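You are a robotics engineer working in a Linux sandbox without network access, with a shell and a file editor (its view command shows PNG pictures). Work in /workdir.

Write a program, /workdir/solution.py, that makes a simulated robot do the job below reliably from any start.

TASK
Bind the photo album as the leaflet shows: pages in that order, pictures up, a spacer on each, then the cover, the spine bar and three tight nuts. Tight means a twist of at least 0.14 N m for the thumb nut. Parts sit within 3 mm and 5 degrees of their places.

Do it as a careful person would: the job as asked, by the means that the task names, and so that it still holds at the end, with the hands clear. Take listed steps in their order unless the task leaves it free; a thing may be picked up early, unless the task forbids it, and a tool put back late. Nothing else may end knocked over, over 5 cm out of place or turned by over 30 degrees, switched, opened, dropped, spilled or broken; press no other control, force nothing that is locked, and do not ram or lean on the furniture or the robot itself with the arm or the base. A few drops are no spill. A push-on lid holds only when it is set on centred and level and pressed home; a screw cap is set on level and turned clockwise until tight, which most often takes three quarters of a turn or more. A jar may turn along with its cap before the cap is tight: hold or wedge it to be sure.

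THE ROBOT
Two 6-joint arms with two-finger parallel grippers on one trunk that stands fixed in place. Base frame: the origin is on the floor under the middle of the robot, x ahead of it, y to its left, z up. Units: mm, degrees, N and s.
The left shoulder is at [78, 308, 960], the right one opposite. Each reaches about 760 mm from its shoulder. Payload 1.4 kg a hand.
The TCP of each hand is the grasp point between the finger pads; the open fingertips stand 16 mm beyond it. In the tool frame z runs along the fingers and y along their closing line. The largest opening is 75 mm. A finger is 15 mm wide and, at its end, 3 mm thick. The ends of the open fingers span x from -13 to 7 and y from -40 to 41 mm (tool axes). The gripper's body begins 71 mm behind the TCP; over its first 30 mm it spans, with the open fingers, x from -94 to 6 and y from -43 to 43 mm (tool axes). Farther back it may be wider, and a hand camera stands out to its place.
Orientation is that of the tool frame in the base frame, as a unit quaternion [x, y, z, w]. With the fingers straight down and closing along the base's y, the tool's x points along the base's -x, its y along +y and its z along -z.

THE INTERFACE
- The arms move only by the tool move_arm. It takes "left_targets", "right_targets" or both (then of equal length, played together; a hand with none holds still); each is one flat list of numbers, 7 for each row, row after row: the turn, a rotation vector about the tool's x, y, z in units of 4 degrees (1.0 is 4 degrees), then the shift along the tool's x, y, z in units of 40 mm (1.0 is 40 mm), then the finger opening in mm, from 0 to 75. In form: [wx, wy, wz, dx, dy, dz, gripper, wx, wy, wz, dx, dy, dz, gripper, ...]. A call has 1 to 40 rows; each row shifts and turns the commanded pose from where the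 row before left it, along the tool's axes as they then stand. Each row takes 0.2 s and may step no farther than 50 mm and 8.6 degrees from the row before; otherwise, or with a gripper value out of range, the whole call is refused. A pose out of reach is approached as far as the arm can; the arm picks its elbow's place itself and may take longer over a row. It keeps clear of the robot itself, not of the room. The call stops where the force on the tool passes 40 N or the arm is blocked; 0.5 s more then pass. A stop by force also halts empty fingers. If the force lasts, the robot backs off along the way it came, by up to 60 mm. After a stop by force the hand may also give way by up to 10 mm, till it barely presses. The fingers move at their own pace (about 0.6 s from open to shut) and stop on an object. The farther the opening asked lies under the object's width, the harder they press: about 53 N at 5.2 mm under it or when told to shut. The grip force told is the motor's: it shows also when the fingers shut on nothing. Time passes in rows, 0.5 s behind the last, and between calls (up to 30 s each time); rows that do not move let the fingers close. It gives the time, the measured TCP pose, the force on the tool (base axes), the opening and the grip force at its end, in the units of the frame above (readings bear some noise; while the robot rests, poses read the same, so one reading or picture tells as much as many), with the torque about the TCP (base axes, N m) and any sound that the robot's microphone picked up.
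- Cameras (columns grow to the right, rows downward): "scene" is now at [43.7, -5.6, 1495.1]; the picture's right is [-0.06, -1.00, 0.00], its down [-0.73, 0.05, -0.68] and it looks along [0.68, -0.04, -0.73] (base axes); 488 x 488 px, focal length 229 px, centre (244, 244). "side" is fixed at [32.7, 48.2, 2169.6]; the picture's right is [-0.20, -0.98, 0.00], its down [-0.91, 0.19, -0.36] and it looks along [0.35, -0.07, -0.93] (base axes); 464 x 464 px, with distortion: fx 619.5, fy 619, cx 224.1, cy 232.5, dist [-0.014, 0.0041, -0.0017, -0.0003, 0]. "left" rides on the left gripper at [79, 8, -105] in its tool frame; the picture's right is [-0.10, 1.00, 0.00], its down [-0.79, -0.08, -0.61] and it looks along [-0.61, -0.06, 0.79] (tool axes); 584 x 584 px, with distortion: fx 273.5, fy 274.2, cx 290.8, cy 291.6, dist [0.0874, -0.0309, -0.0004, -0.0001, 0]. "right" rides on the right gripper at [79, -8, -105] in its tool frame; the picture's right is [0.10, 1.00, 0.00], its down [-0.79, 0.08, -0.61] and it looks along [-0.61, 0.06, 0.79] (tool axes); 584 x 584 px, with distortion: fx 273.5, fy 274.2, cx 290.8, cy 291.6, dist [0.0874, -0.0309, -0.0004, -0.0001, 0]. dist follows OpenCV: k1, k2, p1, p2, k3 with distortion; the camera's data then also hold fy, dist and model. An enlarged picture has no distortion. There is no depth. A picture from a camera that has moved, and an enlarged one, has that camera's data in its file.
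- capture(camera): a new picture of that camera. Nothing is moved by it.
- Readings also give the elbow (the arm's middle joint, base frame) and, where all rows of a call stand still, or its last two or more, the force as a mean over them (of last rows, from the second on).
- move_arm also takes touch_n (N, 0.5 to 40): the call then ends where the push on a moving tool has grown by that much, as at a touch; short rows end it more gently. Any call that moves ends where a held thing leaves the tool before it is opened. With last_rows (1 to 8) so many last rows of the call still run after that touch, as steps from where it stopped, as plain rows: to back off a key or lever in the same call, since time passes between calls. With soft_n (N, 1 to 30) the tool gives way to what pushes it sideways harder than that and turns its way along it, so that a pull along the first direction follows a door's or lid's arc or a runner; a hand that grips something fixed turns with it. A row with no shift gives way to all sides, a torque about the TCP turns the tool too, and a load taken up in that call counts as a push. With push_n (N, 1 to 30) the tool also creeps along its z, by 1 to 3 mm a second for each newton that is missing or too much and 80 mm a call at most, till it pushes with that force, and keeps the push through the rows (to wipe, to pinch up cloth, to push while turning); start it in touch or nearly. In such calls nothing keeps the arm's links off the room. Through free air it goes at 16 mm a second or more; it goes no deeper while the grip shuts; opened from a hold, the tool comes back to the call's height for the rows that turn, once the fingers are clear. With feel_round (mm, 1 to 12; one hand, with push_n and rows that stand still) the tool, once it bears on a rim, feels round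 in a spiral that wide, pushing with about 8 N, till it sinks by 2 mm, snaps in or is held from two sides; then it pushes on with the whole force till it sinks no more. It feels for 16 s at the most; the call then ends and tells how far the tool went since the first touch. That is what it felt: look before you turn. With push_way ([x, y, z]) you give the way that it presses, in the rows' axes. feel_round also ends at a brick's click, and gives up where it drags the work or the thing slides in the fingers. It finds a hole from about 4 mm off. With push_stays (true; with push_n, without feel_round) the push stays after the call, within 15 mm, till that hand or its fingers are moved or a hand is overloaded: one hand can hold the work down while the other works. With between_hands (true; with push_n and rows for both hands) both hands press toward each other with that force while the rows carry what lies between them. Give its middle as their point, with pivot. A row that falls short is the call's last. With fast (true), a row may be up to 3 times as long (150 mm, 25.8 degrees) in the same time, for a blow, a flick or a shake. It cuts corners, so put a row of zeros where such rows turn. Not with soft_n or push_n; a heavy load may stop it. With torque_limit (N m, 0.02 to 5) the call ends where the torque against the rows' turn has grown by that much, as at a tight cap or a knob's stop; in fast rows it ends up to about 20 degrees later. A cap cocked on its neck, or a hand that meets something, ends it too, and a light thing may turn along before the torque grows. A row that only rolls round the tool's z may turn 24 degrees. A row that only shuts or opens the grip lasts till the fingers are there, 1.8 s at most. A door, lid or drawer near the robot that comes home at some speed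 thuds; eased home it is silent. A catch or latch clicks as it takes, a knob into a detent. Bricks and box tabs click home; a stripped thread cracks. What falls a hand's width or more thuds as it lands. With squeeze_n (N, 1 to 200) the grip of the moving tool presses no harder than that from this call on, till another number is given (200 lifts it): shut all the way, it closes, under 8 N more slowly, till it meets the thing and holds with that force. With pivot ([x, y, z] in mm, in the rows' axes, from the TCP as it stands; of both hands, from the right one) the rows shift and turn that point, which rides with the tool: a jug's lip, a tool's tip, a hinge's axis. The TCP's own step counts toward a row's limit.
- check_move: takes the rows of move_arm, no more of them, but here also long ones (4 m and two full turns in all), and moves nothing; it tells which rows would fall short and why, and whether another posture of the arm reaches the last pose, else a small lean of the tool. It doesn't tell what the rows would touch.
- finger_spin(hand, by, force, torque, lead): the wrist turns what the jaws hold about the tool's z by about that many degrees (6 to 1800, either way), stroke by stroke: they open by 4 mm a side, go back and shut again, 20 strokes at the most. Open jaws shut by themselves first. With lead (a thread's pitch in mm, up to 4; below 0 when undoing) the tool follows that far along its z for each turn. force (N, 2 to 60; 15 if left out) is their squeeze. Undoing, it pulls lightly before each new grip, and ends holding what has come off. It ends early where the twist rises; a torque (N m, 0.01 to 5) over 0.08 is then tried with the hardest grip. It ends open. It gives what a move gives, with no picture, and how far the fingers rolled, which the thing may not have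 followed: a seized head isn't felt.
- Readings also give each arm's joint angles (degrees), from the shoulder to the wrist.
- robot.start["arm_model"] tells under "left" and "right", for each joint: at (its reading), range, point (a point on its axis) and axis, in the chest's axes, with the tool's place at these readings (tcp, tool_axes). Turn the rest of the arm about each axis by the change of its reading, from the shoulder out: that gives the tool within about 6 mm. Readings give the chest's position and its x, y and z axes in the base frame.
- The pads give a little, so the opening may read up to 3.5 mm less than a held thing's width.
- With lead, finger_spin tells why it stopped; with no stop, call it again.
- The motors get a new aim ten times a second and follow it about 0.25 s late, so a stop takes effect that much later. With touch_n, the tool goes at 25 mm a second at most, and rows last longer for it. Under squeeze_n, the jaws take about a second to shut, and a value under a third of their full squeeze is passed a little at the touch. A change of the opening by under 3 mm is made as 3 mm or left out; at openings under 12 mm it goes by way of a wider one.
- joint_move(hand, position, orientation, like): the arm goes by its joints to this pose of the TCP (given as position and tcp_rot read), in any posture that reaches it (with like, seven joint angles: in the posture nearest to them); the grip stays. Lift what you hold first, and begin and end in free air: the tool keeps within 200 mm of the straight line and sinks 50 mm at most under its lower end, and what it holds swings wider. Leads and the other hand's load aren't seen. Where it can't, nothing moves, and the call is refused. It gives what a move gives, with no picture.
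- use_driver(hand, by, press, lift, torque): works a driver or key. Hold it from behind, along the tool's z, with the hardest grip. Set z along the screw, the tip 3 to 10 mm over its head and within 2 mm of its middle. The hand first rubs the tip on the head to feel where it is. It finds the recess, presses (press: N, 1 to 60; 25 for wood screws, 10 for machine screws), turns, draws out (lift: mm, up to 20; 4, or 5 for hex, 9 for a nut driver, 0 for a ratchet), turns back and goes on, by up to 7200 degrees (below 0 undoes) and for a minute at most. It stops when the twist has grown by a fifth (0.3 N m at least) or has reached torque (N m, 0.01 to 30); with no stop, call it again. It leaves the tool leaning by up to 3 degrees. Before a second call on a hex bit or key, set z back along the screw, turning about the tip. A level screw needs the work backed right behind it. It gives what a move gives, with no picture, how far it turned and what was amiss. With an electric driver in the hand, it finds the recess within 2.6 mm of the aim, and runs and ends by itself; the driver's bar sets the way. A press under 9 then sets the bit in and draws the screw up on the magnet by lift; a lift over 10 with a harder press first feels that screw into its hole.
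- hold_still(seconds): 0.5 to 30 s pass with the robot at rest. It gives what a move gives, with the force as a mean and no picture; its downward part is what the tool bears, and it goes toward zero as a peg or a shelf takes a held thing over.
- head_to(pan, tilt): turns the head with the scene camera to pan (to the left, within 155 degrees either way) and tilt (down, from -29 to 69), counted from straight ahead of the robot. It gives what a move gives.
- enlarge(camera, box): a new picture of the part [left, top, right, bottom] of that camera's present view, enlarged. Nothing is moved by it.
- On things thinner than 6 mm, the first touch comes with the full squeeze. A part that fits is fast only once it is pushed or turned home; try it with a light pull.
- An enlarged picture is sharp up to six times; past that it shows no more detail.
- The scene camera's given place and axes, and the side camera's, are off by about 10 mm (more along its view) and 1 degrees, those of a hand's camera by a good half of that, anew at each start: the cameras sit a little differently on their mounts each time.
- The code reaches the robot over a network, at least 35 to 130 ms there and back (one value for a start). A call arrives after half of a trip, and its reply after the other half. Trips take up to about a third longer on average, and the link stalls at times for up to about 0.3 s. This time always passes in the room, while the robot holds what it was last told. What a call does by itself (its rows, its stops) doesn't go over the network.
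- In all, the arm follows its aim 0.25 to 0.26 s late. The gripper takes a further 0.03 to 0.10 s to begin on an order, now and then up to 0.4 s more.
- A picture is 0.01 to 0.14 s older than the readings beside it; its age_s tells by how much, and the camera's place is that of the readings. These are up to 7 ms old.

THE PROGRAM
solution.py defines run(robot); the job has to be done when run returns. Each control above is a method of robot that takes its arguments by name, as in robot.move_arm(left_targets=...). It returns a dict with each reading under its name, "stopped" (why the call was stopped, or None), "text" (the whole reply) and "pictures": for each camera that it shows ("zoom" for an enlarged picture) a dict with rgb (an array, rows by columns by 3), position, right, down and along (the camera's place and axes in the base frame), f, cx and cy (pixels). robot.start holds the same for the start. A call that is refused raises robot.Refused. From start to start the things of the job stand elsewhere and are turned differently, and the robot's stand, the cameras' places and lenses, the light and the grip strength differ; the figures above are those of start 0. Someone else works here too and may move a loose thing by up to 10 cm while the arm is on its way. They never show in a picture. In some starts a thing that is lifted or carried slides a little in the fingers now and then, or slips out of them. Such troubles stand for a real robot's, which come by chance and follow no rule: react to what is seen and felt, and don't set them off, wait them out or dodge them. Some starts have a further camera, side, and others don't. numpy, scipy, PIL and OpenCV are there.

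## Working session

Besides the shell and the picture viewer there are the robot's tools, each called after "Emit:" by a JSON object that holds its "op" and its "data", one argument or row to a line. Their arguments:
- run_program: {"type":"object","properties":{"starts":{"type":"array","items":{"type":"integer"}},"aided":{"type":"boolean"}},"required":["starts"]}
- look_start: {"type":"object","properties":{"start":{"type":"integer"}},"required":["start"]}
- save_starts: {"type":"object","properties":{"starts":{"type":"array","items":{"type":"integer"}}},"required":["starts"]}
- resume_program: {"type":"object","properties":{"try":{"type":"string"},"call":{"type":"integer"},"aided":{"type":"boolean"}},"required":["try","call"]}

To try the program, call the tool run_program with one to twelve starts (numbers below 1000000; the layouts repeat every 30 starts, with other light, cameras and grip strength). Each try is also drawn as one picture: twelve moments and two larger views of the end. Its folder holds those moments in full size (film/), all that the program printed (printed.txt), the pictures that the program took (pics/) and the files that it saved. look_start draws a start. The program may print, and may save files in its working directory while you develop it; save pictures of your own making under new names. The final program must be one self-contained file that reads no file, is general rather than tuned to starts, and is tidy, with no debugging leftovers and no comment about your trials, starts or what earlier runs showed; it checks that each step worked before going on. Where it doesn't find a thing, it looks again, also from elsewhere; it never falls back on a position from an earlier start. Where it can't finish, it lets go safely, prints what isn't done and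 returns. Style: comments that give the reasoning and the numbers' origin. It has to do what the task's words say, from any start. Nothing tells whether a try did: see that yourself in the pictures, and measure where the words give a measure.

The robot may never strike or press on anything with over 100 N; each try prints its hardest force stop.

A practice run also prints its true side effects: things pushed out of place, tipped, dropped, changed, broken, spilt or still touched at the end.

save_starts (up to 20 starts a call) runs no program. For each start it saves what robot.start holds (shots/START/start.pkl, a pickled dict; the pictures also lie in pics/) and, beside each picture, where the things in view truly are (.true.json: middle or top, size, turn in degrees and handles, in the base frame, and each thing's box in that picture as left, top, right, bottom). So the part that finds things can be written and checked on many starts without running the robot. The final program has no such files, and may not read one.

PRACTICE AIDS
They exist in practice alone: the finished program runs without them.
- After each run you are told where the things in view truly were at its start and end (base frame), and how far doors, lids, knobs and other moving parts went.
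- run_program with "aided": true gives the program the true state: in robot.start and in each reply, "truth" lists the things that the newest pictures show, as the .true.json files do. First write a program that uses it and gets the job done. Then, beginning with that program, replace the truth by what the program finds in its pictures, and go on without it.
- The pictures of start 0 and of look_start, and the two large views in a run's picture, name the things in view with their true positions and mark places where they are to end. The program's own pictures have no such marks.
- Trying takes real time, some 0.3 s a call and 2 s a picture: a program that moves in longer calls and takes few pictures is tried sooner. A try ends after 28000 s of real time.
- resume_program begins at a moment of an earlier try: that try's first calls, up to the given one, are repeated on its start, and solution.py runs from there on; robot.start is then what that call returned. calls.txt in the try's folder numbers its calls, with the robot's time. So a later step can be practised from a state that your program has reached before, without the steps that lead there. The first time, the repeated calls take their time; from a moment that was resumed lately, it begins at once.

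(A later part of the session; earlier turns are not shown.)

```bash
cd /workdir && cat src/c_vision.py src/d_things.py
```

```text
# ---------------------------------------------------------------- pictures

class View:
    """One picture with its lens and the pose T that its camera is believed to have."""

    def __init__(self, picture, T):
        self.rgb = picture['rgb']
        self.f = np.array([picture['f'], picture.get('fy', picture['f'])], float)
        # The given centre counts from the picture's corner, arrays count from the first pixel's middle.
        self.c = np.array([picture['cx'], picture['cy']], float) - 0.5
        self.dist = np.asarray(picture.get('dist', np.zeros(5)), float)
        self.size = self.rgb.shape[0]
        self.T = T
        self.screens, self.balls = [], np.zeros((0, 4))      # the things and arms that may be in the way
        # On a logarithmic scale an edge is as strong in the shade as in the light.
        self.log = np.log(cv2.GaussianBlur(self.rgb.astype(np.float32), (0, 0), 0.7) + 12)

    @property
    def eye(self):
        return self.T[:3, 3]

    def bend(self, u):
        a, b = u[..., 0], u[..., 1]
        k1, k2, p1, p2, _ = self.dist
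        r2 = np.minimum(a * a + b * b, 2.5)
        k = 1 + k1 * r2 + k2 * r2 * r2
        return np.stack([a * k + 2 * p1 * a * b + p2 * (r2 + 2 * a * a),
                         b * k + p1 * (r2 + 2 * b * b) + 2 * p2 * a * b], -1)

    def px(self, X):
        x = apply(inv(self.T), X)
        return self.bend(x[..., :2] / np.maximum(x[..., 2:], 1e-3)) * self.f + self.c

    def ray(self, pixel):
        v = u = (np.asarray(pixel, float) - self.c) / self.f
        for _ in range(8):
            u = u + v - self.bend(u)
        return unit(np.concatenate([u, np.ones_like(u[..., :1])], -1) @ self.T[:3, :3].T)

    def on_level(self, pixel, z):
        d = self.ray(pixel)
        return self.eye + d * (z - self.eye[2]) / d[..., 2:]

    def shows(self, pixel, margin=0):
        return ((pixel >= margin) & (pixel <= self.size - 1 - margin)).all(-1)

    def colours(self, X):
        return sample(self.rgb, self.px(X)).astype(np.float32)


def sample(image, pixel):
    """Bilinear values of an image at an array of pixel positions."""
    flat = np.clip(pixel, -9, 9999).astype(np.float32).reshape(-1, 2)
    rows = np.resize(flat, (-(-len(flat) // 1024), 1024, 2))
    values = cv2.remap(image, rows, None, cv2.INTER_LINEAR, borderMode=cv2.BORDER_REPLICATE)
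    return values.reshape(-1, *image.shape[2:])[:len(flat)].reshape(*pixel.shape[:-1], *image.shape[2:])


class Shape:
    """A thing as the edges that a camera can see of it, and as boxes that hide what is behind."""

    def __init__(self):
        self.boxes, self.rods, self.rows = [], [], np.zeros((0, 12))

    def line(self, a, b, n1, n2=(0, 0, 0), step=2.0):
        """An edge between faces with the normals n1 and n2, or a line drawn on the face n1."""
        a, b = np.asarray(a, float), np.asarray(b, float)
        n = max(int(np.linalg.norm(b - a) / step), 1)
        points = a + np.outer((np.arange(n) + 0.5) / n, b - a)
        rest = np.r_[unit(b - a), n1, n2]
        self.rows = np.vstack([self.rows, np.c_[points, np.tile(rest, (n, 1))]])
        return self

    def ring(self, x, y, z, radius, n=16, lower=False):
        """A circle on a level face, or the lower rim of a cylinder, of which only the near half shows."""
        a = np.arange(n) * 2 * np.pi / n
        out = np.c_[np.cos(a), np.sin(a), np.zeros(n)]
        face = out if lower else np.tile([0, 0, 1.0], (n, 1))
        self.rows = np.vstack([self.rows, np.c_[(x, y, z) + radius * out, np.cross([0, 0, 1], out), face, 0 * out]])
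        return self

    def box(self, *spans, edges=True):
        spans = np.array(spans, float)
        self.boxes.append(spans)
        for k, i, j in itertools.product(range(3 * edges), (0, 1), (0, 1)):
            a, b = (k + 1) % 3, (k + 2) % 3
            ends = np.zeros((2, 3))
            ends[:, k], ends[:, a], ends[:, b] = spans[k], spans[a, i], spans[b, j]
            self.line(*ends, np.eye(3)[a] * (2 * i - 1), np.eye(3)[b] * (2 * j - 1))
        return self

    def rod(self, x, y, low, high, radius):
        self.rods.append((x, y, low, high, radius))
        return self

    @functools.cache
    def skin(self):
        """Points along the edges of the boxes, at most 20 mm apart."""
        points = []
        for spans in self.boxes:
            grid = np.array(list(itertools.product(*(np.linspace(a, b, int((b - a) / 20) + 2) for a, b in spans))))
            points.append(grid[(grid[..., None] == spans).any(2).sum(1) > 1])
        return np.vstack(points)

    def edges(self, T, eye):
        """Points and directions of the edges that face an eye, with the thing at pose T."""
        eye = apply(inv(T), eye)
        P, D, N1, N2 = np.split(self.rows, 4, axis=1)
        sight = unit(eye - P)
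        # An edge between two visible faces of one colour is too faint to be of use.
        facing = ((sight * N1).sum(1) > 0.02) != ((sight * N2).sum(1) > 0.02)
        P, D = [P[facing]], [D[facing]]
        for x, y, low, high, radius in self.rods:
            side = radius * unit([eye[1] - y, x - eye[0], 0])
            axis = np.array([[x, y, z] for z in np.arange(low + 0.75, high, 1.5)])
            P += [axis + side, axis - side]
            D += [np.tile([0, 0, 1.0], (2 * len(axis), 1))]
        return apply(T, np.vstack(P)), np.vstack(D) @ T[:3, :3].T


def hidden(points, eye, things, balls):
    """Which points lie behind a box of one of the things (shape, pose) or a ball (x, y, z, radius)."""
    behind = np.zeros(len(points), bool)
    for shape, T in things:
        P = apply(inv(T), points)
        D = apply(inv(T), eye) - P + 1e-9
        for spans in shape.boxes:
            # The boxes are shrunk a little, so that they don't hide their own edges.
            t0, t1 = (spans[:, 0] + 0.3 - P) / D, (spans[:, 1] - 0.3 - P) / D
            near, far = np.minimum(t0, t1).max(1), np.maximum(t0, t1).min(1)
            behind |= (near < far) & (far > 0) & (near < 1)
    centres = balls[:, :3] - eye
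    depth = unit(points - eye) @ centres.T
    pierced = (centres ** 2).sum(1) - depth ** 2 < balls[:, 3] ** 2
    between = (depth > 30) & (depth < np.linalg.norm(points - eye, axis=1)[:, None])
    return behind | (pierced & between).any(1)


def outline(view, things):
    """The edge points and directions of the things that a view should show."""
    P, D = map(np.vstack, zip(*(shape.edges(T, view.eye) for shape, T in things)))
    keep = view.shows(view.px(P), 4) & ((P - view.eye) @ view.T[:3, 2] > 20)
    P, D = P[keep], D[keep]
    # One point to a cell of 4 pixels, or far and crowded edges would outvote the near ones.
    keep = np.unique(view.px(P) // 4 @ (1, 1000), return_index=True)[1]
    P, D = P[keep], D[keep]
    keep = ~hidden(P, view.eye, [*things, *view.screens], view.balls)
    return P[keep], D[keep]


def probe(view, P, D, centre, spread):
    """Looks for edges along the normals of the predicted ones, as far as the pose is uncertain.

    Gives, for each point, how it moves along its normal with the six numbers of a motion about
    `centre`, and the offsets and weights of the edges found. The unit is the error to be expected
    of one edge point: 0.6 pixels for the picture and 0.15 mm for the model."""
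    u = view.px(P)
    along = unit(view.px(P + 0.1 * D) - u + 1e-9)
    normal = along[:, ::-1] * (1, -1)
    J = np.stack([((view.px(apply(motion(0.05 * e, centre), P)) - u) * normal).sum(1) / 0.05 for e in np.eye(6)], 1)
    reach = int(np.clip(2.5 * np.percentile(np.linalg.norm(J @ spread, axis=1), 75) + 3, 4, 70))
    step = 0.5 if reach <= 10 else 1.0
    at = np.arange(-reach - 1, reach + 1.01, step)
    grid = u[:, None] + at[:, None] * normal[:, None]
    profile = sum(sample(view.log, grid + k * along[:, None]) for k in (-1.5, 0, 1.5)) / 3
    slope = np.linalg.norm(np.gradient(profile, step, axis=1), axis=2) * view.shows(grid, 1)
    a, b, c = slope[:, :-2], slope[:, 1:-1], slope[:, 2:]
    peak = np.where((b > a) & (b >= c) & (a > 0) & (c > 0), b, 0)
    where = at[1:-1] + step * 0.5 * (a - c) / np.minimum(a - 2 * b + c, -1e-9)
    best = np.argsort(-peak, axis=1)[:, :8]
    # Grain gives slopes of about 0.02 a pixel, a clear edge 0.1 and more.
    peak = np.maximum(np.take_along_axis(peak, best, 1) - 0.025, 0)
    where = np.take_along_axis(where, best, 1) * (peak > 0)
    error = np.hypot(0.6, 0.15 * view.f[0] / np.linalg.norm(P - view.eye, axis=1))[:, None]
    return J / error, where / error, peak / (peak + 0.05)


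def settle(J, where, weight, x, pull, widths):
    """Draws the motion x to the edges near it, with a kernel that narrows; pull(x) is the prior."""
    for width in widths:
        near = weight * np.exp(-0.5 * ((where - (J @ x)[:, None]) / width) ** 2)
        share = near * weight
        share /= share.sum(1, keepdims=True) + 1e-9
        trust = near.max(1)
        # Neighbouring points err together: about eight of them count as one measurement.
        H = (J.T * trust) @ J / (8 * width ** 2)
        x = np.linalg.solve(H + pull[0], (J.T * trust) @ (share * where).sum(1) / (8 * width ** 2) + pull[0] @ pull[1])
    return x, trust, H


class Fit(NamedTuple):
    move: np.ndarray      # the rigid motion that brings the things onto their edges
    quality: float        # the share of the predicted edge points that were found, 0 to 1
    qualities: list       # the same for each view
    spread: np.ndarray    # the covariance of the motion's six numbers


def doubt(degrees, mm):
    """The covariance of a pose that is right within about so many degrees and millimetres."""
    return np.diag(np.r_[np.broadcast_to(degrees, 3), np.broadcast_to(mm, 3)] ** 2.0)


def align(views, things, centre, spread, rounds=1):
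    """Moves things as one rigid body onto the edges in the views; spread is the doubt about centre."""
    prior, root = np.linalg.inv(spread), np.linalg.cholesky(spread)
    random = np.random.default_rng(0)
    move, centre = np.eye(4), np.asarray(centre, float)
    for scale in [0.6 ** k for k in range(rounds)] + [0.15, 0]:
        moved, middle = [(shape, move @ T) for shape, T in things], apply(move, centre)
        outlines = [outline(view, moved) for view in views]
        if sum(len(P) for P, _ in outlines) < 12:
            return Fit(move, 0.0, [0.0] * len(views), spread)
        probes = [probe(view, P, D, middle, scale * root) for view, (P, D) in zip(views, outlines) if len(P)]
        J, where, weight = map(np.vstack, zip(*probes))
        pull = prior, offset(move @ shift(*centre), shift(*centre))
        width = max(scale * np.median(np.linalg.norm(J @ root, axis=1)) / 4, 1.5)
        starts = [np.zeros(6)]
        if scale > 0.15:
            # Repeated edges make false minima: try many motions and follow up the best of them.
            trials = random.normal(size=(4000, 6)) @ root.T * scale
            some = random.permutation(len(J))[:300]
            grid = np.arange(-40, 41) * width / 2
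            table = (weight[some, :, None] * np.exp(-0.5 * ((where[some, :, None] - grid) / width) ** 2)).max(1)
            cell = np.clip(np.rint(trials @ J[some].T * 2 / width).astype(int) + 40, 0, 80)
            starts += list(trials[np.argsort(-table[np.arange(len(some)), cell].sum(1))[:20]])
        widths = np.r_[np.geomspace(width, 1.0, 10), 1.0, 1.0]
        x, trust, H = max((settle(J, where, weight, x, pull, widths) for x in starts),
                          key=lambda r: r[1].sum() - 2 * (r[0] - pull[1]) @ prior @ (r[0] - pull[1]))
        move = motion(x, middle) @ move
    parts = np.split(trust, np.cumsum([len(P) for P, _ in outlines])[:-1])
    return Fit(move, trust.mean(), [p.sum() / max(len(p), 12) for p in parts], np.linalg.inv(H + prior))


def presence(views, things):
    """The share of the things' edge points that the views show just where they are predicted."""
    found = []
    for view in views:
        P, D = outline(view, things)
        if len(P):
            _, where, weight = probe(view, P, D, P[0], np.zeros((6, 6)))
            found += list((weight * np.exp(-0.5 * where ** 2)).max(1))
    return sum(found) / max(len(found), 12)


def carry(views, move):
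    """Corrects the pose of a camera's views; the arms, which are seen from it, go along."""
    for view in views:
        view.T = move @ view.T
        view.balls = np.c_[apply(move, view.balls[:, :3]), view.balls[:, 3]]


def level(z, low, high, pitch):
    """A grid of points on the level z; rows run along x and columns along y."""
    x, y = (np.arange(a, b, pitch) for a, b in zip(low, high))
    return np.stack([*np.meshgrid(x, y, indexing='ij'), np.full((len(x), len(y)), z)], -1)


def redraw(views, X):
    """The views as one map of a grid of points, and which of these they show."""
    image, inside = np.zeros(X.shape, np.float32), np.zeros(X.shape[:2], bool)
    for view in views:
        u = view.px(X)
        shown = view.shows(u) & ((X - view.eye) @ view.T[:3, 2] > 20)
        image[shown] = sample(view.log, u)[shown]
        inside |= shown
    return image, inside


def search(views, shape, z, low, high, headings, pitch=2.0):
    """Where a flat pattern of lines along x and y best fits the level z: (score, pose), best first."""
    image, inside = redraw(views, level(z, low, high, pitch))
    image = cv2.GaussianBlur(image, (0, 0), 1.0)
    inside = cv2.erode(inside.astype(np.uint8), np.ones((7, 7), np.uint8))
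    slopes = np.stack(np.gradient(image, axis=(0, 1)), -1) * inside[..., None, None]
    half = int(np.linalg.norm(shape.rows[:, :2], axis=1).max() / pitch) + 1
    scores = np.zeros((len(headings), *inside.shape), np.float32)
    for score, angle in zip(scores, headings):
        R = rot((0, 0, angle))[:2, :2].astype(np.float32)
        strength = np.linalg.norm(slopes @ R, axis=2)
        for k in (0, 1):
            edge = np.maximum(strength[..., k] - strength[..., 1 - k], 0)
            cells = np.rint(shape.rows[abs(shape.rows[:, 3 + k]) < 0.1, :2] @ R.T / pitch).astype(int) + half
            kernel = np.zeros((2 * half + 1,) * 2, np.float32)
            np.add.at(kernel, tuple(cells.T), 1 / len(shape.rows))
            score += cv2.filter2D(edge / (edge + 0.06), -1, kernel, borderType=cv2.BORDER_CONSTANT)
    best = scores.max(0)
    peaks = np.argwhere((best == ndimage.maximum_filter(best, 5)) & (best > 0.6 * best.max()))
    found = [(best[i, j], shift(low[0] + i * pitch, low[1] + j * pitch, z) @ turn(z=headings[scores[:, i, j].argmax()]))
             for i, j in peaks]
    return sorted(found, key=lambda item: -item[0])


# ---------------------------------------------------------------- the things
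# A part's frame has its origin under its middle hole, z up as in the finished album and x toward
# the spine. The jig's frame, at the foot of its middle post, is the world's. All sizes were
# measured in pictures taken from many sides.

X_AXIS, Y_AXIS, UP = np.eye(3)
POSTS = np.array([[0, -58.0, 0], [0, 0, 0], [0, 58.0, 0]])
TIP = 50.0            # height of the posts
TABLE = -40.0         # the jig holds the album's back 40 mm over the table
RAILS = -25.0         # top of the rails on which the strips lie
PAGE_TOPS = 108.0     # fore-edges of the pages that stand in their rack
SLOT_PITCH = 34.0


def jig_shape():
    """The wooden frame, the album's back in it, and the posts."""
    shape = Shape().box((-129, 20.5), (-94.5, 94.5), (-4.5, 0), edges=False)
    shape.box((-87, 20.5), (-94.5, 94.5), (TABLE, -1), edges=False)
    shape.line((20.6, -93, -0.35), (20.6, 93, -0.35), UP, X_AXIS)
    shape.line((11.5, -84, -0.3), (11.5, 84, -0.3), UP)
    shape.line((-128.8, -70, -4.4), (-128.8, 70, -4.4), -X_AXIS)
    for s in (-1, 1):
        shape.box((-136.8, -87), sorted((s * 72.8, s * 94.5)), (TABLE, -1), edges=False)
        shape.line((-135, s * 94.65, -0.35), (19, s * 94.65, -0.35), UP, s * Y_AXIS)
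        shape.line((-128, s * 85.5, -0.1), (10, s * 85.5, -0.1), UP)
        shape.line((-135, s * 94.8, -39), (19, s * 94.8, -39), s * Y_AXIS)
        shape.line((20, s * 94.6, -38), (20, s * 94.6, -2), s * Y_AXIS, X_AXIS)
        shape.line((-136.8, s * 94.3, -38), (-136.8, s * 94.3, -2), s * Y_AXIS, -X_AXIS)
        shape.line((-136.6, s * 72.8, -38), (-136.6, s * 72.8, -7), -s * Y_AXIS, -X_AXIS)
        shape.line((-136.8, s * 74, -39.2), (-136.8, s * 93, -39.2), -X_AXIS)
    for _, y, _ in POSTS:
        shape.rod(0, y, 0, TIP - 3, 2.75).box((-2, 2), (y - 2, y + 2), (0, TIP), edges=False)
    return shape


def part_shape(spine, leaf=0):
    """A strip with three holes, `spine` thick, with or without a leaf `leaf` thick on it."""
    shape = Shape().box((-129 if leaf else -11, 11), (-85, 85), (0, spine))
    if leaf > spine:
        shape.box((-129, -11.5), (-85, 85), (0, leaf), edges=False)
        shape.line((-129, -85, leaf), (-129, 85, leaf), UP, -X_AXIS)
        for s in (-1, 1):
            shape.line((-129, s * 85, leaf), (-11.5, s * 85, leaf), UP, s * Y_AXIS)
    for _, y, _ in POSTS:
        shape.ring(0, y, spine, 3.0)
    return shape


def nut_shape():
    """A knurled head on a narrower collar."""
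    shape = Shape().box((-7, 7), (-7, 7), (0, 14), edges=False).rod(0, 0, 4, 13, 9.8)
    shape.ring(0, 0, 13.85, 9.3, n=48).ring(0, 0, 13.85, 3.7, n=20).ring(0, 0, 3.9, 9.6, n=48, lower=True)
    return shape.ring(0, 0, 0, 6.6, n=32, lower=True)


def leaflet_shape():
    """A board with a grid of four by three panels; x runs to the reader's right and y up."""
    shape = Shape().box((-210, 210), (0, 300), (-4, 0))
    for x in np.linspace(-201.5, 201.5, 5):
        shape.line((x, 8, 0), (x, 270, 0), UP, step=4)
    for y in np.linspace(8, 270, 4):
        shape.line((-201.5, y, 0), (201.5, y, 0), UP, step=4)
    return shape


def flat_pattern(*rectangles):
    shape = Shape()
    for (x0, x1), (y0, y1) in rectangles:
        corners = [(x0, y0, 0), (x1, y0, 0), (x1, y1, 0), (x0, y1, 0)]
        for a, b in zip(corners, corners[1:] + corners[:1]):
            shape.line(a, b, UP)
    return shape


JIG, LEAFLET, NUT = jig_shape(), leaflet_shape(), nut_shape()
PROPPED = turn(y=30.6) @ axes(-X_AXIS, UP)      # the leaflet leans back
PANELS = np.array([(x, y, 0) for y in (183, 95.5, 8) for x in (-201.5, -100.75, 0, 100.75)])      # lower left corners
SPACER, BAR, PAGE, COVER = part_shape(3), part_shape(6), part_shape(2, 5), part_shape(5, 5)
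# The page rack's frame lies on the level of the pages' tops; its dividers end 80 mm lower.
PAGE_RACK = Shape().box((-100, 100), (-125, 125), (-148, -80), edges=False)
STANDING = shift(0, -2.5, -129) @ axes(Y_AXIS, -X_AXIS)
STRIP_RACK = Shape().box((-48, 48), (-150, 150), (TABLE, RAILS - 9), edges=False)
TABLE_TOP = Shape().box((-450, 450), (-900, 900), (TABLE - 40, TABLE), edges=False)
TRUNK = Shape().box((-200, 150), (-450, 450), (0, 845), edges=False).box((-60, 80), (-50, 50), (845, 1250), edges=False)


class Part:
    def __init__(self, name, shape, T):
        self.name, self.shape, self.T = name, shape, T
        self.in_hand = self.colour = None

    @property
    def thickness(self):
        return self.shape.boxes[0][2, 1]

    @property
    def thing(self):
        return self.shape, self.T

    @property
    def middle(self):
        return apply(self.T, self.shape.boxes[0].mean(1))
```

```bash
cd /workdir && cat src/e_arm.py
```

```text
# ---------------------------------------------------------------- the arms

class Trouble(Exception):
    """A step that could not be done."""


JOINTS = [0, 1, 3, 4, 5, 6]      # the third of the seven readings belongs to no joint


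PLATE_EDGE = 155, 850            # x and z of the upper front edge of the plate that bears the arms
PARKED = np.array([-45.0, 5, 105, 78, 90, -45])      # joint angles that hold a hand high and aside


def leaning(angle):
    """The hand pointing down, and by an angle ahead along x, with its fingers closing along y."""
    return turn(y=-angle) @ axes(-UP, Y_AXIS)


class Chain:
    """The nominal kinematics of one arm, in the base frame."""

    def __init__(self, model, chest):
        self.at = np.array(model['at'])[JOINTS]
        self.low, self.high = np.array(model['range'], float)[JOINTS].T
        self.low[2] = 20      # the elbow is straight at 14 degrees and must not come near it
        self.points = apply(chest, np.array(model['point'])[JOINTS])
        self.axes = unit(np.array(model['axis'])[JOINTS]) @ chest[:3, :3].T
        self.tool = chest @ pose(Rotation.from_matrix(np.transpose(model['tool_axes'])).as_matrix(), model['tcp'])

    def links(self, q):
        """The tool's pose, and a point and the axis of each joint."""
        R, p, points, directions = np.eye(3), np.zeros(3), [], []
        for step, point, axis in zip(rot(self.axes * (q - self.at)[:, None]), self.points, self.axes):
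            points.append(R @ point + p)
            directions.append(R @ axis)
            R = R @ step
            p = points[-1] - R @ point
        return pose(R, p) @ self.tool, np.array(points), np.array(directions)

    def solve(self, T, q):
        """Joint angles near q that give the pose T, whatever their limits; None if there are none."""
        scale = np.array([3.0, 3, 3, 1, 1, 1])
        for _ in range(40):
            tool, points, directions = self.links(q)
            error = offset(tool, T) * scale
            if abs(error).max() < 0.02:
                return q
            J = twists(directions, points, tool[:3, 3]) * scale[:, None]
            step = np.linalg.solve(J.T @ J + 0.01 * np.eye(6), J.T @ error)
            q = q + step * min(1, 20 / abs(step).max())
        return None


def twists(directions, points, at):
    """How a pose at a place turns and shifts for one degree about each of these axes (columns)."""
    return np.vstack([directions.T, np.radians(np.cross(directions, at - points)).T])


def finger_shape(opening):
    """The outline of the fingers as their own camera sees it, in the tool frame."""
    shape = Shape()
    for s in (-1, 1):
        for a, b, normal in (((5.0, 3.7, 11.6), (5.8, 7.3, -11.9), X_AXIS),
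                             ((8.2, 6.7, -16.3), (9.6, 17.2, -43.5), X_AXIS),
                             ((6.7, 0.5, 13.2), (6.6, 2.5, 13.3), X_AXIS),
                             ((4.2, 0.25, 16.2), (-2.9, 0.2, 16.1), -s * Y_AXIS),
                             ((-9.2, -0.2, 13.2), (-51.7, 2.3, -35.5), -s * Y_AXIS)):
            shape.line(*((np.add(end, (0, opening / 2, 0)) * (1, s, 1)) for end in (a, b)), normal, step=0.7)
    return shape


@functools.lru_cache
def hand_balls(opening):
    """The hand as balls (x, y, z, radius) in the tool frame."""
    balls = []
    # Each finger is a wedge: at the depth z it reaches from x = far to 7 and is 2 r thick.
    for z, far, r in ((14, -7, 2), (10, -11, 2.2), (5, -16, 2.6), (0, -20, 3), (-6, -26, 3.5), (-13, -33, 4),
                      (-21, -42, 5.5), (-31, -55, 7.5), (-44, -80, 11), (-60, -94, 16)):
        for x in np.linspace(far + r, 7 - r, int((7 - far) / (1.6 * r)) + 1):
            balls += [(x, s * (opening / 2 + r), z, r) for s in (-1, 1)]
    balls += [(x, y, -84, 20) for x in np.linspace(-76, -12, 4) for y in np.linspace(-27, 27, 3)]      # the body
    balls += [(-44, 0, z, 36) for z in (-120, -145, -170)]                                            # its motor
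    balls += [(x, 0, -125, 12) for x in range(0, 80, 18)] + [(86, 0, -114, 24)]                       # the camera
    return np.array(balls)


class Arm:
    """One arm, moved in the world's frame by a model of where its hand truly is.

    The readings are the motors'; the hand lies some millimetres and degrees from them. The model
    has 28 numbers, which a Kalman filter learns from what the hand's camera sees: the pose of the
    arm's base (6), the joints' zeros (6), their sag under the hand's weight (3), the play of the
    first joint (1), the camera's seat (6), and a rest (6) that is forgotten as the hand travels."""

    BASE, ZEROS, SAG, PLAY, SEAT, REST = slice(0, 6), slice(6, 12), slice(12, 15), 15, slice(16, 22), slice(22, 28)
    # Means and spreads as found by fitting the model to several arms; the fourth joint errs most.
    MEAN = np.r_[np.zeros(6), 0, 0.5, 0, 2.0, 0, 0, 0, 0.5, 0.5, 0.12, np.zeros(12)]
    SPREAD = np.r_[1, 1, 1.2, 15, 12, 10, 0.7, 1, 1, 2.2, 1.7, 1, 0.3, 0.4, 0.4, 0.04,
                   0.4, 0.4, 0.4, 1, 1, 1, 0.15, 0.15, 0.15, 0.7, 0.7, 0.7]
    # How far (degrees) each joint stays behind its aim by friction; the first one's play is included.
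    SLACK = np.array([0.25, 0.25, 0.3, 0.3, 0.2, 0.15])

    def __init__(self, robot, side):
        start = robot.start
        self.robot, self.side, self.sign = robot, side, 1 if side == 'left' else -1
        self.chain = Chain(start['arm_model'][side], pose(np.transpose(start['chest axes']), start['chest position']))
        self.base = np.eye(4)
        self.state, self.spread = self.MEAN.copy(), np.diag(self.SPREAD ** 2)
        self.sense, self.trim, self.lag = np.zeros(6), np.zeros(6), 0.0
        self.grip, self.held = 75.0, None
        self.q = np.array(start[side + '_joint angles'])[JOINTS]
        self.read(start)
        self.aim, self.goal = self.reading, self.q
        self.mount = inv(self.reading) @ camera_pose(start['pictures'][side])

    # ---- the model

    def read(self, reply):
        self.reply = reply
        self.reading = pose(Rotation.from_quat(reply[self.side + '_tcp_rot']).as_matrix(), reply[self.side + '_position'])
        self.opening = reply[self.side + '_opening']
        self.force = np.array(reply[self.side + '_contact_force'])
        self.torque = np.array(reply[self.side + '_torque'])
        angles = np.array(reply[self.side + '_joint angles'])[JOINTS]
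        # The TCP's position is read more finely than the angles of the three large joints.
        tool, points, directions = self.chain.links(angles)
        J = twists(directions, points, tool[:3, 3]) / np.array([0.1, 0.1, 0.1, 0.2, 0.2, 0.2])[:, None]
        error = offset(tool, self.reading) / np.array([0.1, 0.1, 0.1, 0.2, 0.2, 0.2])
        self.arrive(angles + np.linalg.solve(J.T @ J + np.eye(6) / 0.06 ** 2, J.T @ error))

    def arrive(self, q):
        """Takes note that the motors have come to the angles q."""
        self.lag = np.clip(self.lag + (q[0] - self.q[0]) / max(self.state[self.PLAY], 0.03), -1, 1)
        keep = np.ones(28)
        keep[self.REST] = np.exp(-abs(q - self.q).max() / 12)
        self.state = self.state * keep
        self.spread = self.spread * np.outer(keep, keep) + np.diag((1 - keep ** 2) * self.SPREAD ** 2)
        self.q = q
        self.carry_load()

    def carry_load(self):
        if self.held:
            self.held.T = self.hand @ self.held.in_hand

    def loads(self, q):
        """The lever (100 mm) of the hand's weight about the second, fourth and fifth joint, as columns."""
        tool, points, directions = self.chain.links(q)
        lever = -np.cross(directions, apply(tool, (-25, 0, -85)) - points)[:, 2] / 100
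        return np.diag(lever - (0, 4, 0, 0, 0, 0))[:, [1, 3, 4]]

    def bends(self, q):
        return self.state[self.ZEROS] + self.loads(q) @ self.state[self.SAG]

    def mounted(self):
        """The pose of the nominal arm's base in the world, and that of the hand on its tool."""
        seat = self.state[self.SEAT]
        return self.base @ motion(self.state[self.BASE], self.chain.points[0]), pose(rot(seat[:3]), seat[3:])

    def links(self, q):
        base, seat = self.mounted()
        tool, points, directions = self.chain.links(q + self.bends(q))
        hand = base @ tool @ seat
        return motion(self.state[self.REST], hand[:3, 3]) @ hand, apply(base, points), directions @ base[:3, :3].T

    @property
    def angles(self):
        """The joint angles now, with the first joint's play taken out."""
        return self.q - np.eye(6)[0] * self.lag * self.state[self.PLAY]

    @property
    def hand(self):
        return self.links(self.angles)[0]

    def solve(self, T, seed=None):
        """The joint angles that bring the hand to the world pose T, or None."""
        seed = self.goal if seed is None else np.asarray(seed, float)
        base, seat = self.mounted()
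        q = self.chain.solve(inv(base) @ inv(motion(self.state[self.REST], T[:3, 3])) @ T @ inv(seat), seed)
        return None if q is None else q - self.bends(q - self.bends(q))

    def posture(self, T):
        """The joint angles for a world pose that keep farthest from the joints' limits."""
        seeds = [0, 50, 80, 20, 90, 0], [50, 60, 110, -60, 140, 90], [50, 60, 110, -60, 40, -90]
        return max((self.solve(T, seed) for seed in (self.goal, *seeds)), key=self.margin)

    def margin(self, q):
        """How far the arm is from the nearest of its limits, in degrees or in steps of 2 mm."""
        if q is None:
            return -99.0
        # The robot keeps its wrist, the hand's motor and the camera this far off its base plate.
        tool, points, _ = self.chain.links(q)
        places = np.vstack([points[3], apply(tool, [(-44, 0, -167), (86, 0, -114), (-94, 0, -75)])])
        room = np.linalg.norm(np.maximum(places[:, ::2] - PLATE_EDGE, 0), axis=1) - (63, 48, 36, 42)
        return min(*(q - self.chain.low), *(self.chain.high - q), *(room / 2))

    def sensitivity(self):
        """How the hand's pose changes with each number of the model."""
        hand, points, directions = self.links(self.angles)
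        at, R, B = hand[:3, 3], hand[:3, :3], self.base[:3, :3]
        J = twists(directions, points, at)
        return np.hstack([twists(B.T, points[:1], at), np.vstack([0 * B, B]), J, J @ self.loads(self.q),
                          -self.lag * J[:, :1], np.kron(np.eye(2), R), np.eye(6)])

    def doubt(self):
        J = self.sensitivity()
        return J @ self.spread @ J.T + doubt(0.05, 0.2)

    def learn(self, hand, spread):
        """Takes in that the hand was seen at this pose, with this doubt left."""
        before = self.doubt()
        gain = self.spread @ self.sensitivity().T @ np.linalg.inv(before)
        for _ in range(3):
            self.state = self.state + gain @ offset(self.hand, hand)
        after = np.linalg.inv(np.linalg.inv(before) + np.linalg.inv(spread + doubt(0.03, 0.1)))
        self.spread = self.spread - gain @ (before - after) @ gain.T
        self.carry_load()

    def balls(self, q=None, opening=None, seen_by_own=False):
        """The hand and the arm as balls in the world; the hand's camera doesn't hide its own view."""
        hand, points, directions = self.links(self.angles if q is None else q)
        own = hand_balls(round(self.opening if opening is None else opening))
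        own = own[own[:, 0] < 10] if seen_by_own else own
        arm = np.vstack([np.linspace(points[1], points[2], 5), np.linspace(points[2], points[3], 7),
                         points[4], points[4] + 0.7 * (points[4] - apply(hand, (-44, 0, -167)))])
        return np.vstack([np.c_[apply(hand, own[:, :3]), own[:, 3]], np.c_[arm, np.full(len(arm), 44.0)]])

    # ---- moving

    def follow(self, path, grip=None, pace=1.0, **options):
        """Moves through a list of joint angles; gives the reason of an early stop, or None.

        Each aim lies ahead of its goal by the joint's slack, on the side toward which it moves."""
        self.grip = self.grip if grip is None else float(grip)
        aims, last = [self.aim], self.goal
        for q in path:
            self.sense = np.clip(self.sense + (q - last) / 0.1, -1, 1)
            self.trim = self.trim * np.exp(-abs(q - last).max() / 25)
            lead = self.trim + self.sense * self.SLACK
            n, longest = 0, 1.0
            while longest >= 1:      # rows of at most 30 mm and 8 degrees
                n = int(n * longest) + 1
                poses = [self.chain.links(last + (q - last) * (i + 1) / n + lead)[0] for i in range(n)]
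                longest = max(max(np.divide(gap(a, b), (30, 8))) for a, b in zip(aims[-1:] + poses, poses)) / pace
            aims += poses
            last = q
        self.goal = last
        for k in range(1, len(aims), 40):
            steps = [inv(a) @ b for a, b in zip(aims[k - 1:k + 39], aims[k:k + 40])]
            rows = [float(v) for D in steps for v in (*rotvec(D[:3, :3]) / 4, *D[:3, 3] / 40, self.grip)]
            reply = self.robot.move_arm(**{self.side + '_targets': rows}, **options)
            if len(path) > 1 and not reply['stopped']:
                self.arrive(path[-2])
            self.read(reply)
            if reply['stopped']:
                log('STOPPED', self.side, reply['stopped'], self.force)  # dev
                self.aim, self.goal = self.reading, self.angles
                self.sense, self.trim = np.zeros(6), np.zeros(6)
                return reply['stopped']
        self.aim = aims[-1]
        return None

    def trace(self, poses, seed=None):
        """The joint angles along a list of world poses, or None where the arm cannot follow them."""
        path = [self.goal if seed is None else seed]
        for T in poses:
            path.append(self.solve(T, path[-1]))
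            if self.margin(path[-1]) < 0:
                return None
        return path[1:]

    def line(self, *corners, step=15.0, spin=5.0, **options):
        """Moves the hand along straight lines through these poses, at most `step` mm and `spin` degrees a row."""
        poses = []
        for A, B in itertools.pairwise([self.links(self.goal)[0], *corners]):
            n = int(max(np.divide(gap(A, B), (step, spin)))) + 1
            poses += [blend(A, B, (i + 1) / n) for i in range(n)]
        path = self.trace(poses)
        if path is None:
            raise Trouble(f'the {self.side} arm cannot reach far enough')
        return self.follow(path, **options)

    def rebase(self):
        """Lets the next move count from where the arm has come to, not from where it was sent."""
        self.trim = np.clip(self.trim + self.goal - self.angles, -1.2, 1.2)
        self.goal = self.angles

    def home_in(self, T, points=((0, 0, 0),), within=0.8, tries=5):
        """Corrects the hand by its readings until these points of it are that near their places."""
        for _ in range(tries):
            if np.linalg.norm(apply(self.hand, points) - apply(T, points), axis=1).max() < within:
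                break
            self.rebase()
            self.line(T)

    def refresh(self):
        """Reads the arm anew: it creeps a little after each move."""
        self.read(self.robot.hold_still(seconds=0.5))

    def take(self, part):
        self.held, part.in_hand = part, inv(self.hand) @ part.T

    def set_grip(self, opening, **options):
        self.follow([self.goal], grip=opening, **options)


def camera_pose(picture):
    R = np.transpose([picture['right'], picture['down'], picture['along']])
    return pose(Rotation.from_matrix(R).as_matrix(), picture['position'])
```

```bash
cd /workdir && cat src/f_bench.py
```

```text
# ---------------------------------------------------------------- the bench

class Camera:
    def __init__(self, robot, name):
        self.robot, self.name = robot, name
        self.lens = View(robot.start['pictures'][name], np.eye(4))

    def view(self, T, points=None, margin=15.0):
        """A new picture from the pose T; with points, enlarged to show them and `margin` mm around."""
        if points is None:
            return View(self.robot.capture(camera=self.name)['pictures'][self.name], T)
        size, points = self.lens.size, apply(inv(T), np.atleast_2d(points))
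        pad = (margin * self.lens.f[0] / np.linalg.norm(points, axis=1))[:, None]
        u = self.lens.px(points)
        low, high = np.clip((u - pad).min(0), 0, size), np.clip((u + pad).max(0), 0, size)
        half = max((high - low).max() / 2, size / 14)
        middle = np.clip((low + high) / 2, half, size - half)
        box = [float(v) for v in (*(middle - half), *(middle + half))]
        return View(self.robot.enlarge(camera=self.name, box=box)['pictures']['zoom'], T)


class Bench:
    """The robot and all that it knows of the things before it."""

    def __init__(self, robot):
        self.robot = robot
        self.left, self.right = self.arms = Arm(robot, 'left'), Arm(robot, 'right')
        self.cameras = {name: Camera(robot, name) for name in ('scene', 'left', 'right')}
        self.head = np.eye(4)      # the scene camera's pose; the head keeps still between surveys
        self.fixtures = {}         # what stays where it is, by name
        self.parts = []            # what is to be moved
        self.stack = []            # the parts that are on the posts, from the bottom up
        self.bound = []            # the nuts that are tight

    def other(self, arm):
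        return self.right if arm is self.left else self.left

    @property
    def height(self):
        """The top of the stack at the posts."""
        return sum(part.thickness for part in self.stack)

    def things(self, but=()):
        return [part.thing for part in (*self.fixtures.values(), *self.parts) if part not in but]

    # ---- looking

    def look(self, arm=None, points=None, margin=15.0):
        """A view of an arm's camera, or of the scene camera, that knows what may be in its way."""
        if arm:
            arm.refresh()
            view = self.cameras[arm.side].view(arm.hand @ arm.mount, points, margin)
        else:
            view = self.cameras['scene'].view(self.head, points, margin)
        view.screens = self.things()
        view.balls = np.vstack([one.balls(seen_by_own=one is arm) for one in self.arms])
        return view

    def fix(self, arm, view, trust=1.0):
        """Learns from the jig, and what tops it, in a view of the arm's camera where the hand truly is."""
        hand, spread = arm.hand, arm.doubt()
        marks = [self.fixtures['jig'], *(part for part in self.stack if part.shape in (COVER, BAR)), *self.bound]
        view.screens = self.things(but=marks)
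        fit = align([view], [mark.thing for mark in marks], hand[:3, 3], spread, rounds=1 + 2 * (spread[0, 0] > 1))
        log('  fix', arm.side, round(fit.quality, 2), offset(hand, inv(fit.move) @ hand), np.diag(fit.spread) ** .5)  # dev
        dump('fix', view, [(m.shape, fit.move @ m.T) for m in marks])  # dev
        if fit.quality > 0.4:
            arm.learn(inv(fit.move) @ hand, fit.spread / trust ** 2)
            carry([view], arm.hand @ inv(hand))
            view.screens = self.things()
        return fit.quality > 0.4

    def locate(self, views, parts, spread, centre=None, rounds=1):
        """Corrects the poses of parts, as one rigid body, if the views show them; gives the fit's quality."""
        for view in views:
            view.screens = self.things(but=parts)
        centre = np.mean([part.middle for part in parts], 0) if centre is None else centre
        fit = align(views, [part.thing for part in parts], centre, spread, rounds)
        log('  locate', parts[0].name, np.array(fit.qualities), offset(shift(*centre), fit.move @ shift(*centre)), np.diag(fit.spread) ** .5)  # dev
        for view in views: dump('loc', view, [(p.shape, fit.move @ p.T) for p in parts])  # dev
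        if fit.quality > 0.4:
            for part in parts:
                part.T = fit.move @ part.T
            for arm in self.arms:
                if arm.held in parts:
                    arm.take(arm.held)
        return fit.quality

    # ---- moving

    def surroundings(self, arm, but=()):
        """Gives a function that tells how far the arm, at given joint angles, keeps from everything."""
        boxes = [(inv(T), spans) for shape, T in self.things([arm.held, *but]) for spans in shape.boxes]
        frames, spans = map(np.array, zip(*boxes))
        other = self.other(arm).balls()
        load = apply(arm.held.in_hand, arm.held.shape.skin()) if arm.held not in (None, *but) else np.zeros((0, 3))

        def clearance(q, opening=None):
            balls = np.vstack([arm.balls(q, opening), np.c_[apply(arm.links(q)[0], load), np.ones(len(load))]])
            P = balls[:, :3] @ frames[:, :3, :3].transpose(0, 2, 1) + frames[:, None, :3, 3]
            outside = np.maximum(spans[:, None, :, 0] - P, P - spans[:, None, :, 1])
            to_boxes = np.linalg.norm(np.maximum(outside, 0), axis=2) + np.minimum(outside.max(2), 0)
            to_arm = cdist(other[:, :3], balls[:, :3]) - other[:, 3:] - 10
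            return (np.minimum(to_boxes.min(0), to_arm.min(0)) - balls[:, 3]).min()

        return clearance

    def route(self, arm, goal):
        """A short path of joint angles to a goal that keeps 25 mm from everything, except near its ends."""
        clearance = self.surroundings(arm)
        ends = [(q, clearance(q)) for q in (arm.goal, goal)]

        def distance(a, b):      # roughly how far any point of the hand travels, in mm
            return np.linalg.norm((a - b) * (9, 9, 7, 4, 4, 2.5))

        def spare(q):
            return clearance(q) - min(25, *(c - 1 + 0.1 * distance(q, end) for end, c in ends))

        def free(a, b):
            s = 0.0
            while s < 1:
                room = spare(a + s * (b - a))
                if room < 0:
                    return False
                s += max(room, 8) / max(distance(a, b), 1)
            return True

        random = np.random.default_rng(0)
        low, high = arm.chain.low + 4, arm.chain.high - 4
        paths = [[arm.goal, goal]]
        for _ in range(1500):
            shares = np.sort(random.uniform(size=random.integers(1, 3)))
            vias = [arm.goal + s * (goal - arm.goal) + random.normal(size=6) * random.uniform(3, 30) for s in shares]
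            paths.append([arm.goal, *np.clip(vias, low, high), goal])
        for path in sorted(paths, key=lambda path: sum(map(distance, path, path[1:]))):
            if all(spare(q) > 0 for q in path[1:-1]) and all(map(free, path, path[1:])):
                return path[1:]
        raise Trouble(f'the {arm.side} arm finds no free way')

    def travel(self, arm, goal, **options):
        """Brings the hand round all things to a pose, or the arm to given joint angles."""
        goal = arm.posture(goal) if np.ndim(goal) == 2 else np.asarray(goal, float)
        if arm.margin(goal) < 0:
            raise Trouble(f'the {arm.side} arm cannot reach far enough')
        if arm.follow(self.route(arm, goal), **options):
            raise Trouble(f'the {arm.side} arm was stopped on its way')

    def park(self, arm):
        """Takes an arm out of the scene camera's view of the table."""
        if abs(arm.goal - PARKED).max() > 1:
            self.travel(arm, PARKED)
```

```bash
cd /workdir && cat src/g_survey.py
```

```text
# ---------------------------------------------------------------- the survey

def find_jig(bench, pan, tilt):
    """Turns the head and founds the world's frame on the jig; gives the views of the table, or None."""
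    bench.robot.head_to(pan=pan, tilt=tilt)
    camera, claimed = bench.cameras['scene'], camera_pose(bench.robot.capture(camera='scene')['pictures']['scene'])
    tiles = [camera.view(claimed, (410, y, 750), 270) for y in (-360, 40, 440)]
    pattern = flat_pattern(((-130, 11.5), (-85.5, 85.5)), ((-137, 20.6), (-94.6, 94.6)))
    # The jig's top is sought on several levels round that of a work table, 780 mm over the floor.
    found = [search(tiles, pattern, z, (250, -350), (750, 350), np.arange(-20, 21, 2.0))[0] for z in range(740, 821, 20)]
    head = inv(max(found, key=lambda item: item[0])[1]) @ claimed
    view = camera.view(head, JIG.skin())
    fit = align([view], [(JIG, np.eye(4))], (-60, 0, 0), doubt(1.2, (12, 6, 15)), rounds=2)
    log('jig', [round(float(f[0]), 2) for f in found], round(fit.quality, 2))  # dev
    if fit.quality < 0.55:
        return None
    bench.head = inv(fit.move) @ head
    carry(tiles, bench.head @ inv(claimed))
    # The robot stands level as the jig does; only the camera's claimed place and heading are used.
    base = pose(p=bench.head[:3, 3]) @ turn(z=heading(bench.head @ inv(claimed))) @ pose(p=-claimed[:3, 3])
    for arm in bench.arms:
        arm.base = base
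    bench.fixtures = {name: Part(name, shape, T) for name, shape, T in (
        ('jig', JIG, np.eye(4)), ('table', TABLE_TOP, np.eye(4)), ('trunk', TRUNK, base))}
    return tiles


def table_views(bench):
    return [bench.look(points=apply(bench.left.base, (410, y, 750)), margin=270) for y in (-360, 40, 440)]


def tint(view, points):
    """The mean colour of a view at these points, on a logarithmic scale."""
    return np.median(sample(view.log, view.px(points)), axis=0)


def find_strips(bench, tiles):
    """The six spacers and the spine bar on their rails, or None."""
    def pierced(T):      # the gaps between the strips have their outline too, but no holes
        view = max(tiles, key=lambda view: -abs(view.px(T[:3, 3]) - view.size / 2).max())
        holes = apply(T, POSTS)
        return np.linalg.norm(tint(view, holes) - tint(view, np.vstack([holes + d * T[:3, 1] for d in (-8, 8)])))

    found = search(tiles, flat_pattern(((-11, 11), (-85, 85))), RAILS + 3, (-300, 100), (150, 650), np.arange(-120, -59, 2.0))
    poses = []
    for _, T in sorted(found[:30], key=lambda item: -item[0] * min(pierced(item[1]), 0.5)):
        if len(poses) < 7 and all(gap(T, other)[0] > 30 for other in poses):
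            poses.append(T)
    strips = [Part('spacer', SPACER, T @ shift(z=-3)) for T in sorted(poses, key=lambda T: T[1, 3])]
    view = bench.look(points=np.vstack([apply(strip.T, SPACER.skin()) for strip in strips]))
    # Brass is far poorer in blue than the spacers' card.
    bar = max(strips, key=lambda strip: tint(view, apply(strip.T, POSTS / 2 + (5, 0, 3))) @ (1, 0, -1))
    bar.name, bar.shape = 'spine bar', BAR
    if len(strips) < 7 or min(bench.locate([view], [strip], doubt((0.1, 0.1, 1), (2, 2, 0.2))) for strip in strips) < 0.4:
        return None
    middle = np.mean([strip.middle for strip in strips], 0)
    bench.fixtures['rails'] = Part('rails', STRIP_RACK, shift(*middle[:2]) @ turn(z=heading(bar.T) + 90))
    return strips


def find_sheets(bench, tiles):
    """The seven sheets that stand in their rack, each with the colour of its upper edge, or None."""
    slots = [shift(y=k * SLOT_PITCH) for k in range(-3, 4)]
    comb = flat_pattern(*[((-85, 85), (slot[1, 3] - 2.5, slot[1, 3] + 2.5)) for slot in slots])
    found = search(tiles, comb, PAGE_TOPS, (-300, -600), (150, -100), np.arange(-30, 31, 2.0))
    view = bench.look(points=apply(found[0][1], PAGE_RACK.skin() * (1, 1.3, 1) + (0, 0, 50)), margin=40)
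    # The comb fits nearly as well one slot aside, but then one of its sheets is not there.
    racks = []
    for _, T in found[:3]:
        bench.parts = [Part('page', PAGE, T @ slot @ STANDING) for slot in slots]
        bench.locate([view], bench.parts, doubt((0.3, 0.3, 1), (3, 3, 0.5)))
        qualities = [bench.locate([view], [sheet], doubt((1, 0.1, 0.3), (1, 1, 0.2))) for sheet in bench.parts]
        racks.append((min(qualities), T, bench.parts))
    quality, rack, sheets = max(racks, key=lambda item: item[0])
    if quality < 0.35:
        return None
    bench.fixtures['rack'] = Part('rack', PAGE_RACK, rack)
    for sheet in sheets:
        sheet.colour = tint(view, apply(sheet.T, np.linspace((-126, -80, 5), (-126, 80, 5), 40)))
    cover = min(sheets, key=lambda sheet: sheet.colour.mean())
    cover.name, cover.shape = 'cover', COVER
    log([(s.name, s.colour) for s in sheets])  # dev
    dump('rack', view, [s.thing for s in sheets])  # dev
    return sheets


def find_nuts(bench, tiles):
    """All that looks like a nut on the table, the most like one first."""
    X = level(TABLE + 10, (-334, -600), (150, 620), 2.0)
    image, shown = redraw(tiles, X)
    arms = np.vstack([arm.balls() for arm in bench.arms])
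    covered = hidden(X.reshape(-1, 3), tiles[0].eye, bench.things(), arms).reshape(shown.shape)
    shown &= ~ndimage.binary_dilation(covered)
    # In green less blue, wood lies 0.5 over the table and brass, even in the shade, 0.7 to 1.5.
    yellow = image @ (0, 1, -1)
    brass = np.clip((yellow - np.median(yellow[shown])) / 0.4 - 1, 0, 1) * shown
    score = ndimage.gaussian_filter(brass, 2.5) - 2 * ndimage.gaussian_filter(brass, 10)
    peaks = np.argwhere((score == ndimage.maximum_filter(score, 9)) & (score > 0.15))
    log('nuts', [(X[tuple(p)][:2], round(score[tuple(p)], 2)) for p in sorted(peaks, key=lambda p: -score[tuple(p)])])  # dev
    return [Part('nut', NUT, shift(*X[i, j, :2], TABLE)) for i, j in sorted(peaks, key=lambda p: -score[tuple(p)])]


def read_leaflet(bench, pages):
    """The pages in the order of the leaflet's steps, or None."""
    def on_panels(*points):
        return PANELS[:, None] + np.c_[points, np.zeros(len(points))]

    drawn, blank = on_panels((25, 40), (50, 48), (75, 38), (50, 22)), on_panels((5, 55), (8, 10), (95, 10), (96, 60))
    view = bench.look(points=[(x, y, z) for x, z in ((40, TABLE), (380, 230)) for y in (-380, 380)], margin=0)
    light = cv2.GaussianBlur(view.log.mean(2), (0, 0), 1.5)
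    # The leaflet stands where each of its twelve drawings is darker than the paper round it.
    places = np.array(list(itertools.product(range(30, 300, 6), range(-250, 251, 6), [TABLE + 2])))
    found = []
    for angle in range(-30, 31, 2):
        dark, bright = (sample(light, view.px(apply(turn(z=angle) @ PROPPED, points) + places[:, None, None]))
                        for points in (drawn, blank))
        score = np.tanh(3 * (bright.min(2) - dark.mean(2))).mean(1)
        found.append((score.max(), shift(*places[score.argmax()]) @ turn(z=angle) @ PROPPED))
    score, T = max(found, key=lambda item: item[0])
    leaflet = bench.fixtures['leaflet'] = Part('leaflet', LEAFLET, T)
    view = bench.look(points=apply(T, LEAFLET.skin()))
    if score < 0.5 or bench.locate([view], [leaflet], doubt((0.2, 0.5, 1.5), (4, 4, 0.5)), rounds=2) < 0.4:
        return None
    # Steps 2 to 7 each add a page, whose colour shows left and right of its photo.
    rims = on_panels(*np.linspace((17.5, 38), (25, 49.5), 8), *np.linspace((75, 33), (82, 44), 8))
    printed = [tint(view, apply(leaflet.T, rims[k])) - tint(view, apply(leaflet.T, blank[k])) for k in range(1, 7)]

    def hues(colours):      # free of brightness and of the light's own colour
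        colours = np.array(colours) - np.mean(colours, axis=0)
        colours -= colours.mean(1, keepdims=True)
        return colours / colours.std()

    misfit = cdist(hues(printed), hues([page.colour for page in pages]))
    steps, order = linear_sum_assignment(misfit ** 2)
    log('leaflet', round(score, 2), leaflet.T[:3, 3], round(heading(leaflet.T)) + 90, order, misfit[steps, order], np.sort(misfit, 1)[:, 1])  # dev
    return [pages[k] for k in order] if misfit[steps, order].max() < 1 else None


def survey(bench):
    """Finds the jig and the parts, and gives these in the order in which they go on the posts."""
    for arm in bench.arms:
        arm.follow([PARKED])
    for pan, tilt in ((0, 55), (12, 48), (-12, 60)):
        bench.parts = []
        tiles = find_jig(bench, pan, tilt)
        strips = tiles and find_strips(bench, tiles)
        sheets = strips and find_sheets(bench, tiles)
        pages = sheets and read_leaflet(bench, [sheet for sheet in sheets if sheet.shape is PAGE])
        if pages:
            bench.parts = strips + sheets
            spacers = [strip for strip in strips if strip.shape is SPACER]
            last = [part for shape in (COVER, BAR) for part in bench.parts if part.shape is shape]
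            return [*itertools.chain(*zip(pages, spacers)), *last]
    raise Trouble('the jig, the parts or the leaflet cannot be made out')


def calibrate(bench, arm):
    """Measures how the camera sits on the hand, and begins to learn the arm's errors on the jig."""
    fixes = 0
    for k, (lean, swing, (x, y, z)) in enumerate(((28, 20, (-125, 45, 195)), (35, 60, (-60, 110, 130)), (40, 25, (-150, 40, 110)),
                                                 (30, 35, (-110, 70, 200)), (35, 10, (-140, 10, 160)))):
        bench.travel(arm, shift(x, y * arm.sign, z) @ turn(z=-swing * arm.sign) @ leaning(lean))
        if k == 0:
            view = bench.look(arm, apply(arm.hand, (0, 0, -10)), margin=55)
            view.T, view.screens, view.balls = arm.mount, [], view.balls[:0]
            fit = align([view], [(finger_shape(arm.opening), np.eye(4))], arm.mount[:3, 3], doubt(0.6, 6), rounds=2)
            log('mount', arm.side, round(fit.quality, 2), offset(arm.mount, inv(fit.move) @ arm.mount))  # dev
            dump('fingers', view, [(finger_shape(arm.opening), fit.move)])  # dev
            if fit.quality < 0.5:
                raise Trouble(f'the {arm.side} camera does not show its fingers')
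            arm.mount = inv(fit.move) @ arm.mount
        # At first the hand may be 40 mm off, which is too many pixels in an enlarged picture.
        if fixes or bench.fix(arm, bench.look(arm), trust=0.15):
            fixes += bench.fix(arm, bench.look(arm, JIG.skin(), margin=20))
        if fixes == 3:
            return bench.park(arm)
    raise Trouble(f'the {arm.side} camera does not make out the jig')


def spot_nuts(bench, views, arm=None):
    """Adds to the parts what looks like a nut in these views and still does so when it is enlarged."""
    for nut in find_nuts(bench, views)[:6]:
        known = [part for part in bench.parts if part.shape is NUT]
        if len(known) < 3 and all(gap(nut.T, other.T)[0] > 18 for other in known):
            view = bench.look(arm, nut.middle, margin=30)
            if bench.locate([view], [nut], doubt(0.01, (3, 3, 0.1)), rounds=2) > 0.35:
                bench.parts.append(nut)
    return sum(part.shape is NUT for part in bench.parts)


def seek_nuts(bench):
    """Finds the nuts that are missing; the hands look where the head cannot, as under the album."""
    found = spot_nuts(bench, table_views(bench))
    for arm, lean, swing, at in ((bench.left, 35, -20, (-165, 20, 25)), (bench.right, 35, 20, (-165, -20, 25)),
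                                 (bench.left, 45, -60, (20, 110, 110))):
        hand = shift(*at) @ turn(z=swing) @ leaning(lean)
        if found < 3 and arm.margin(arm.posture(hand)) > 0:
            bench.travel(arm, hand)
            view = bench.look(arm)
            bench.fix(arm, view)
            found = spot_nuts(bench, [view], arm)
            bench.park(arm)
    log('NUTS', [part.T[:3, 3] for part in bench.parts if part.shape is NUT])  # dev
    if found < 3:
        raise Trouble(f'only {found} of the three nuts can be found')
```

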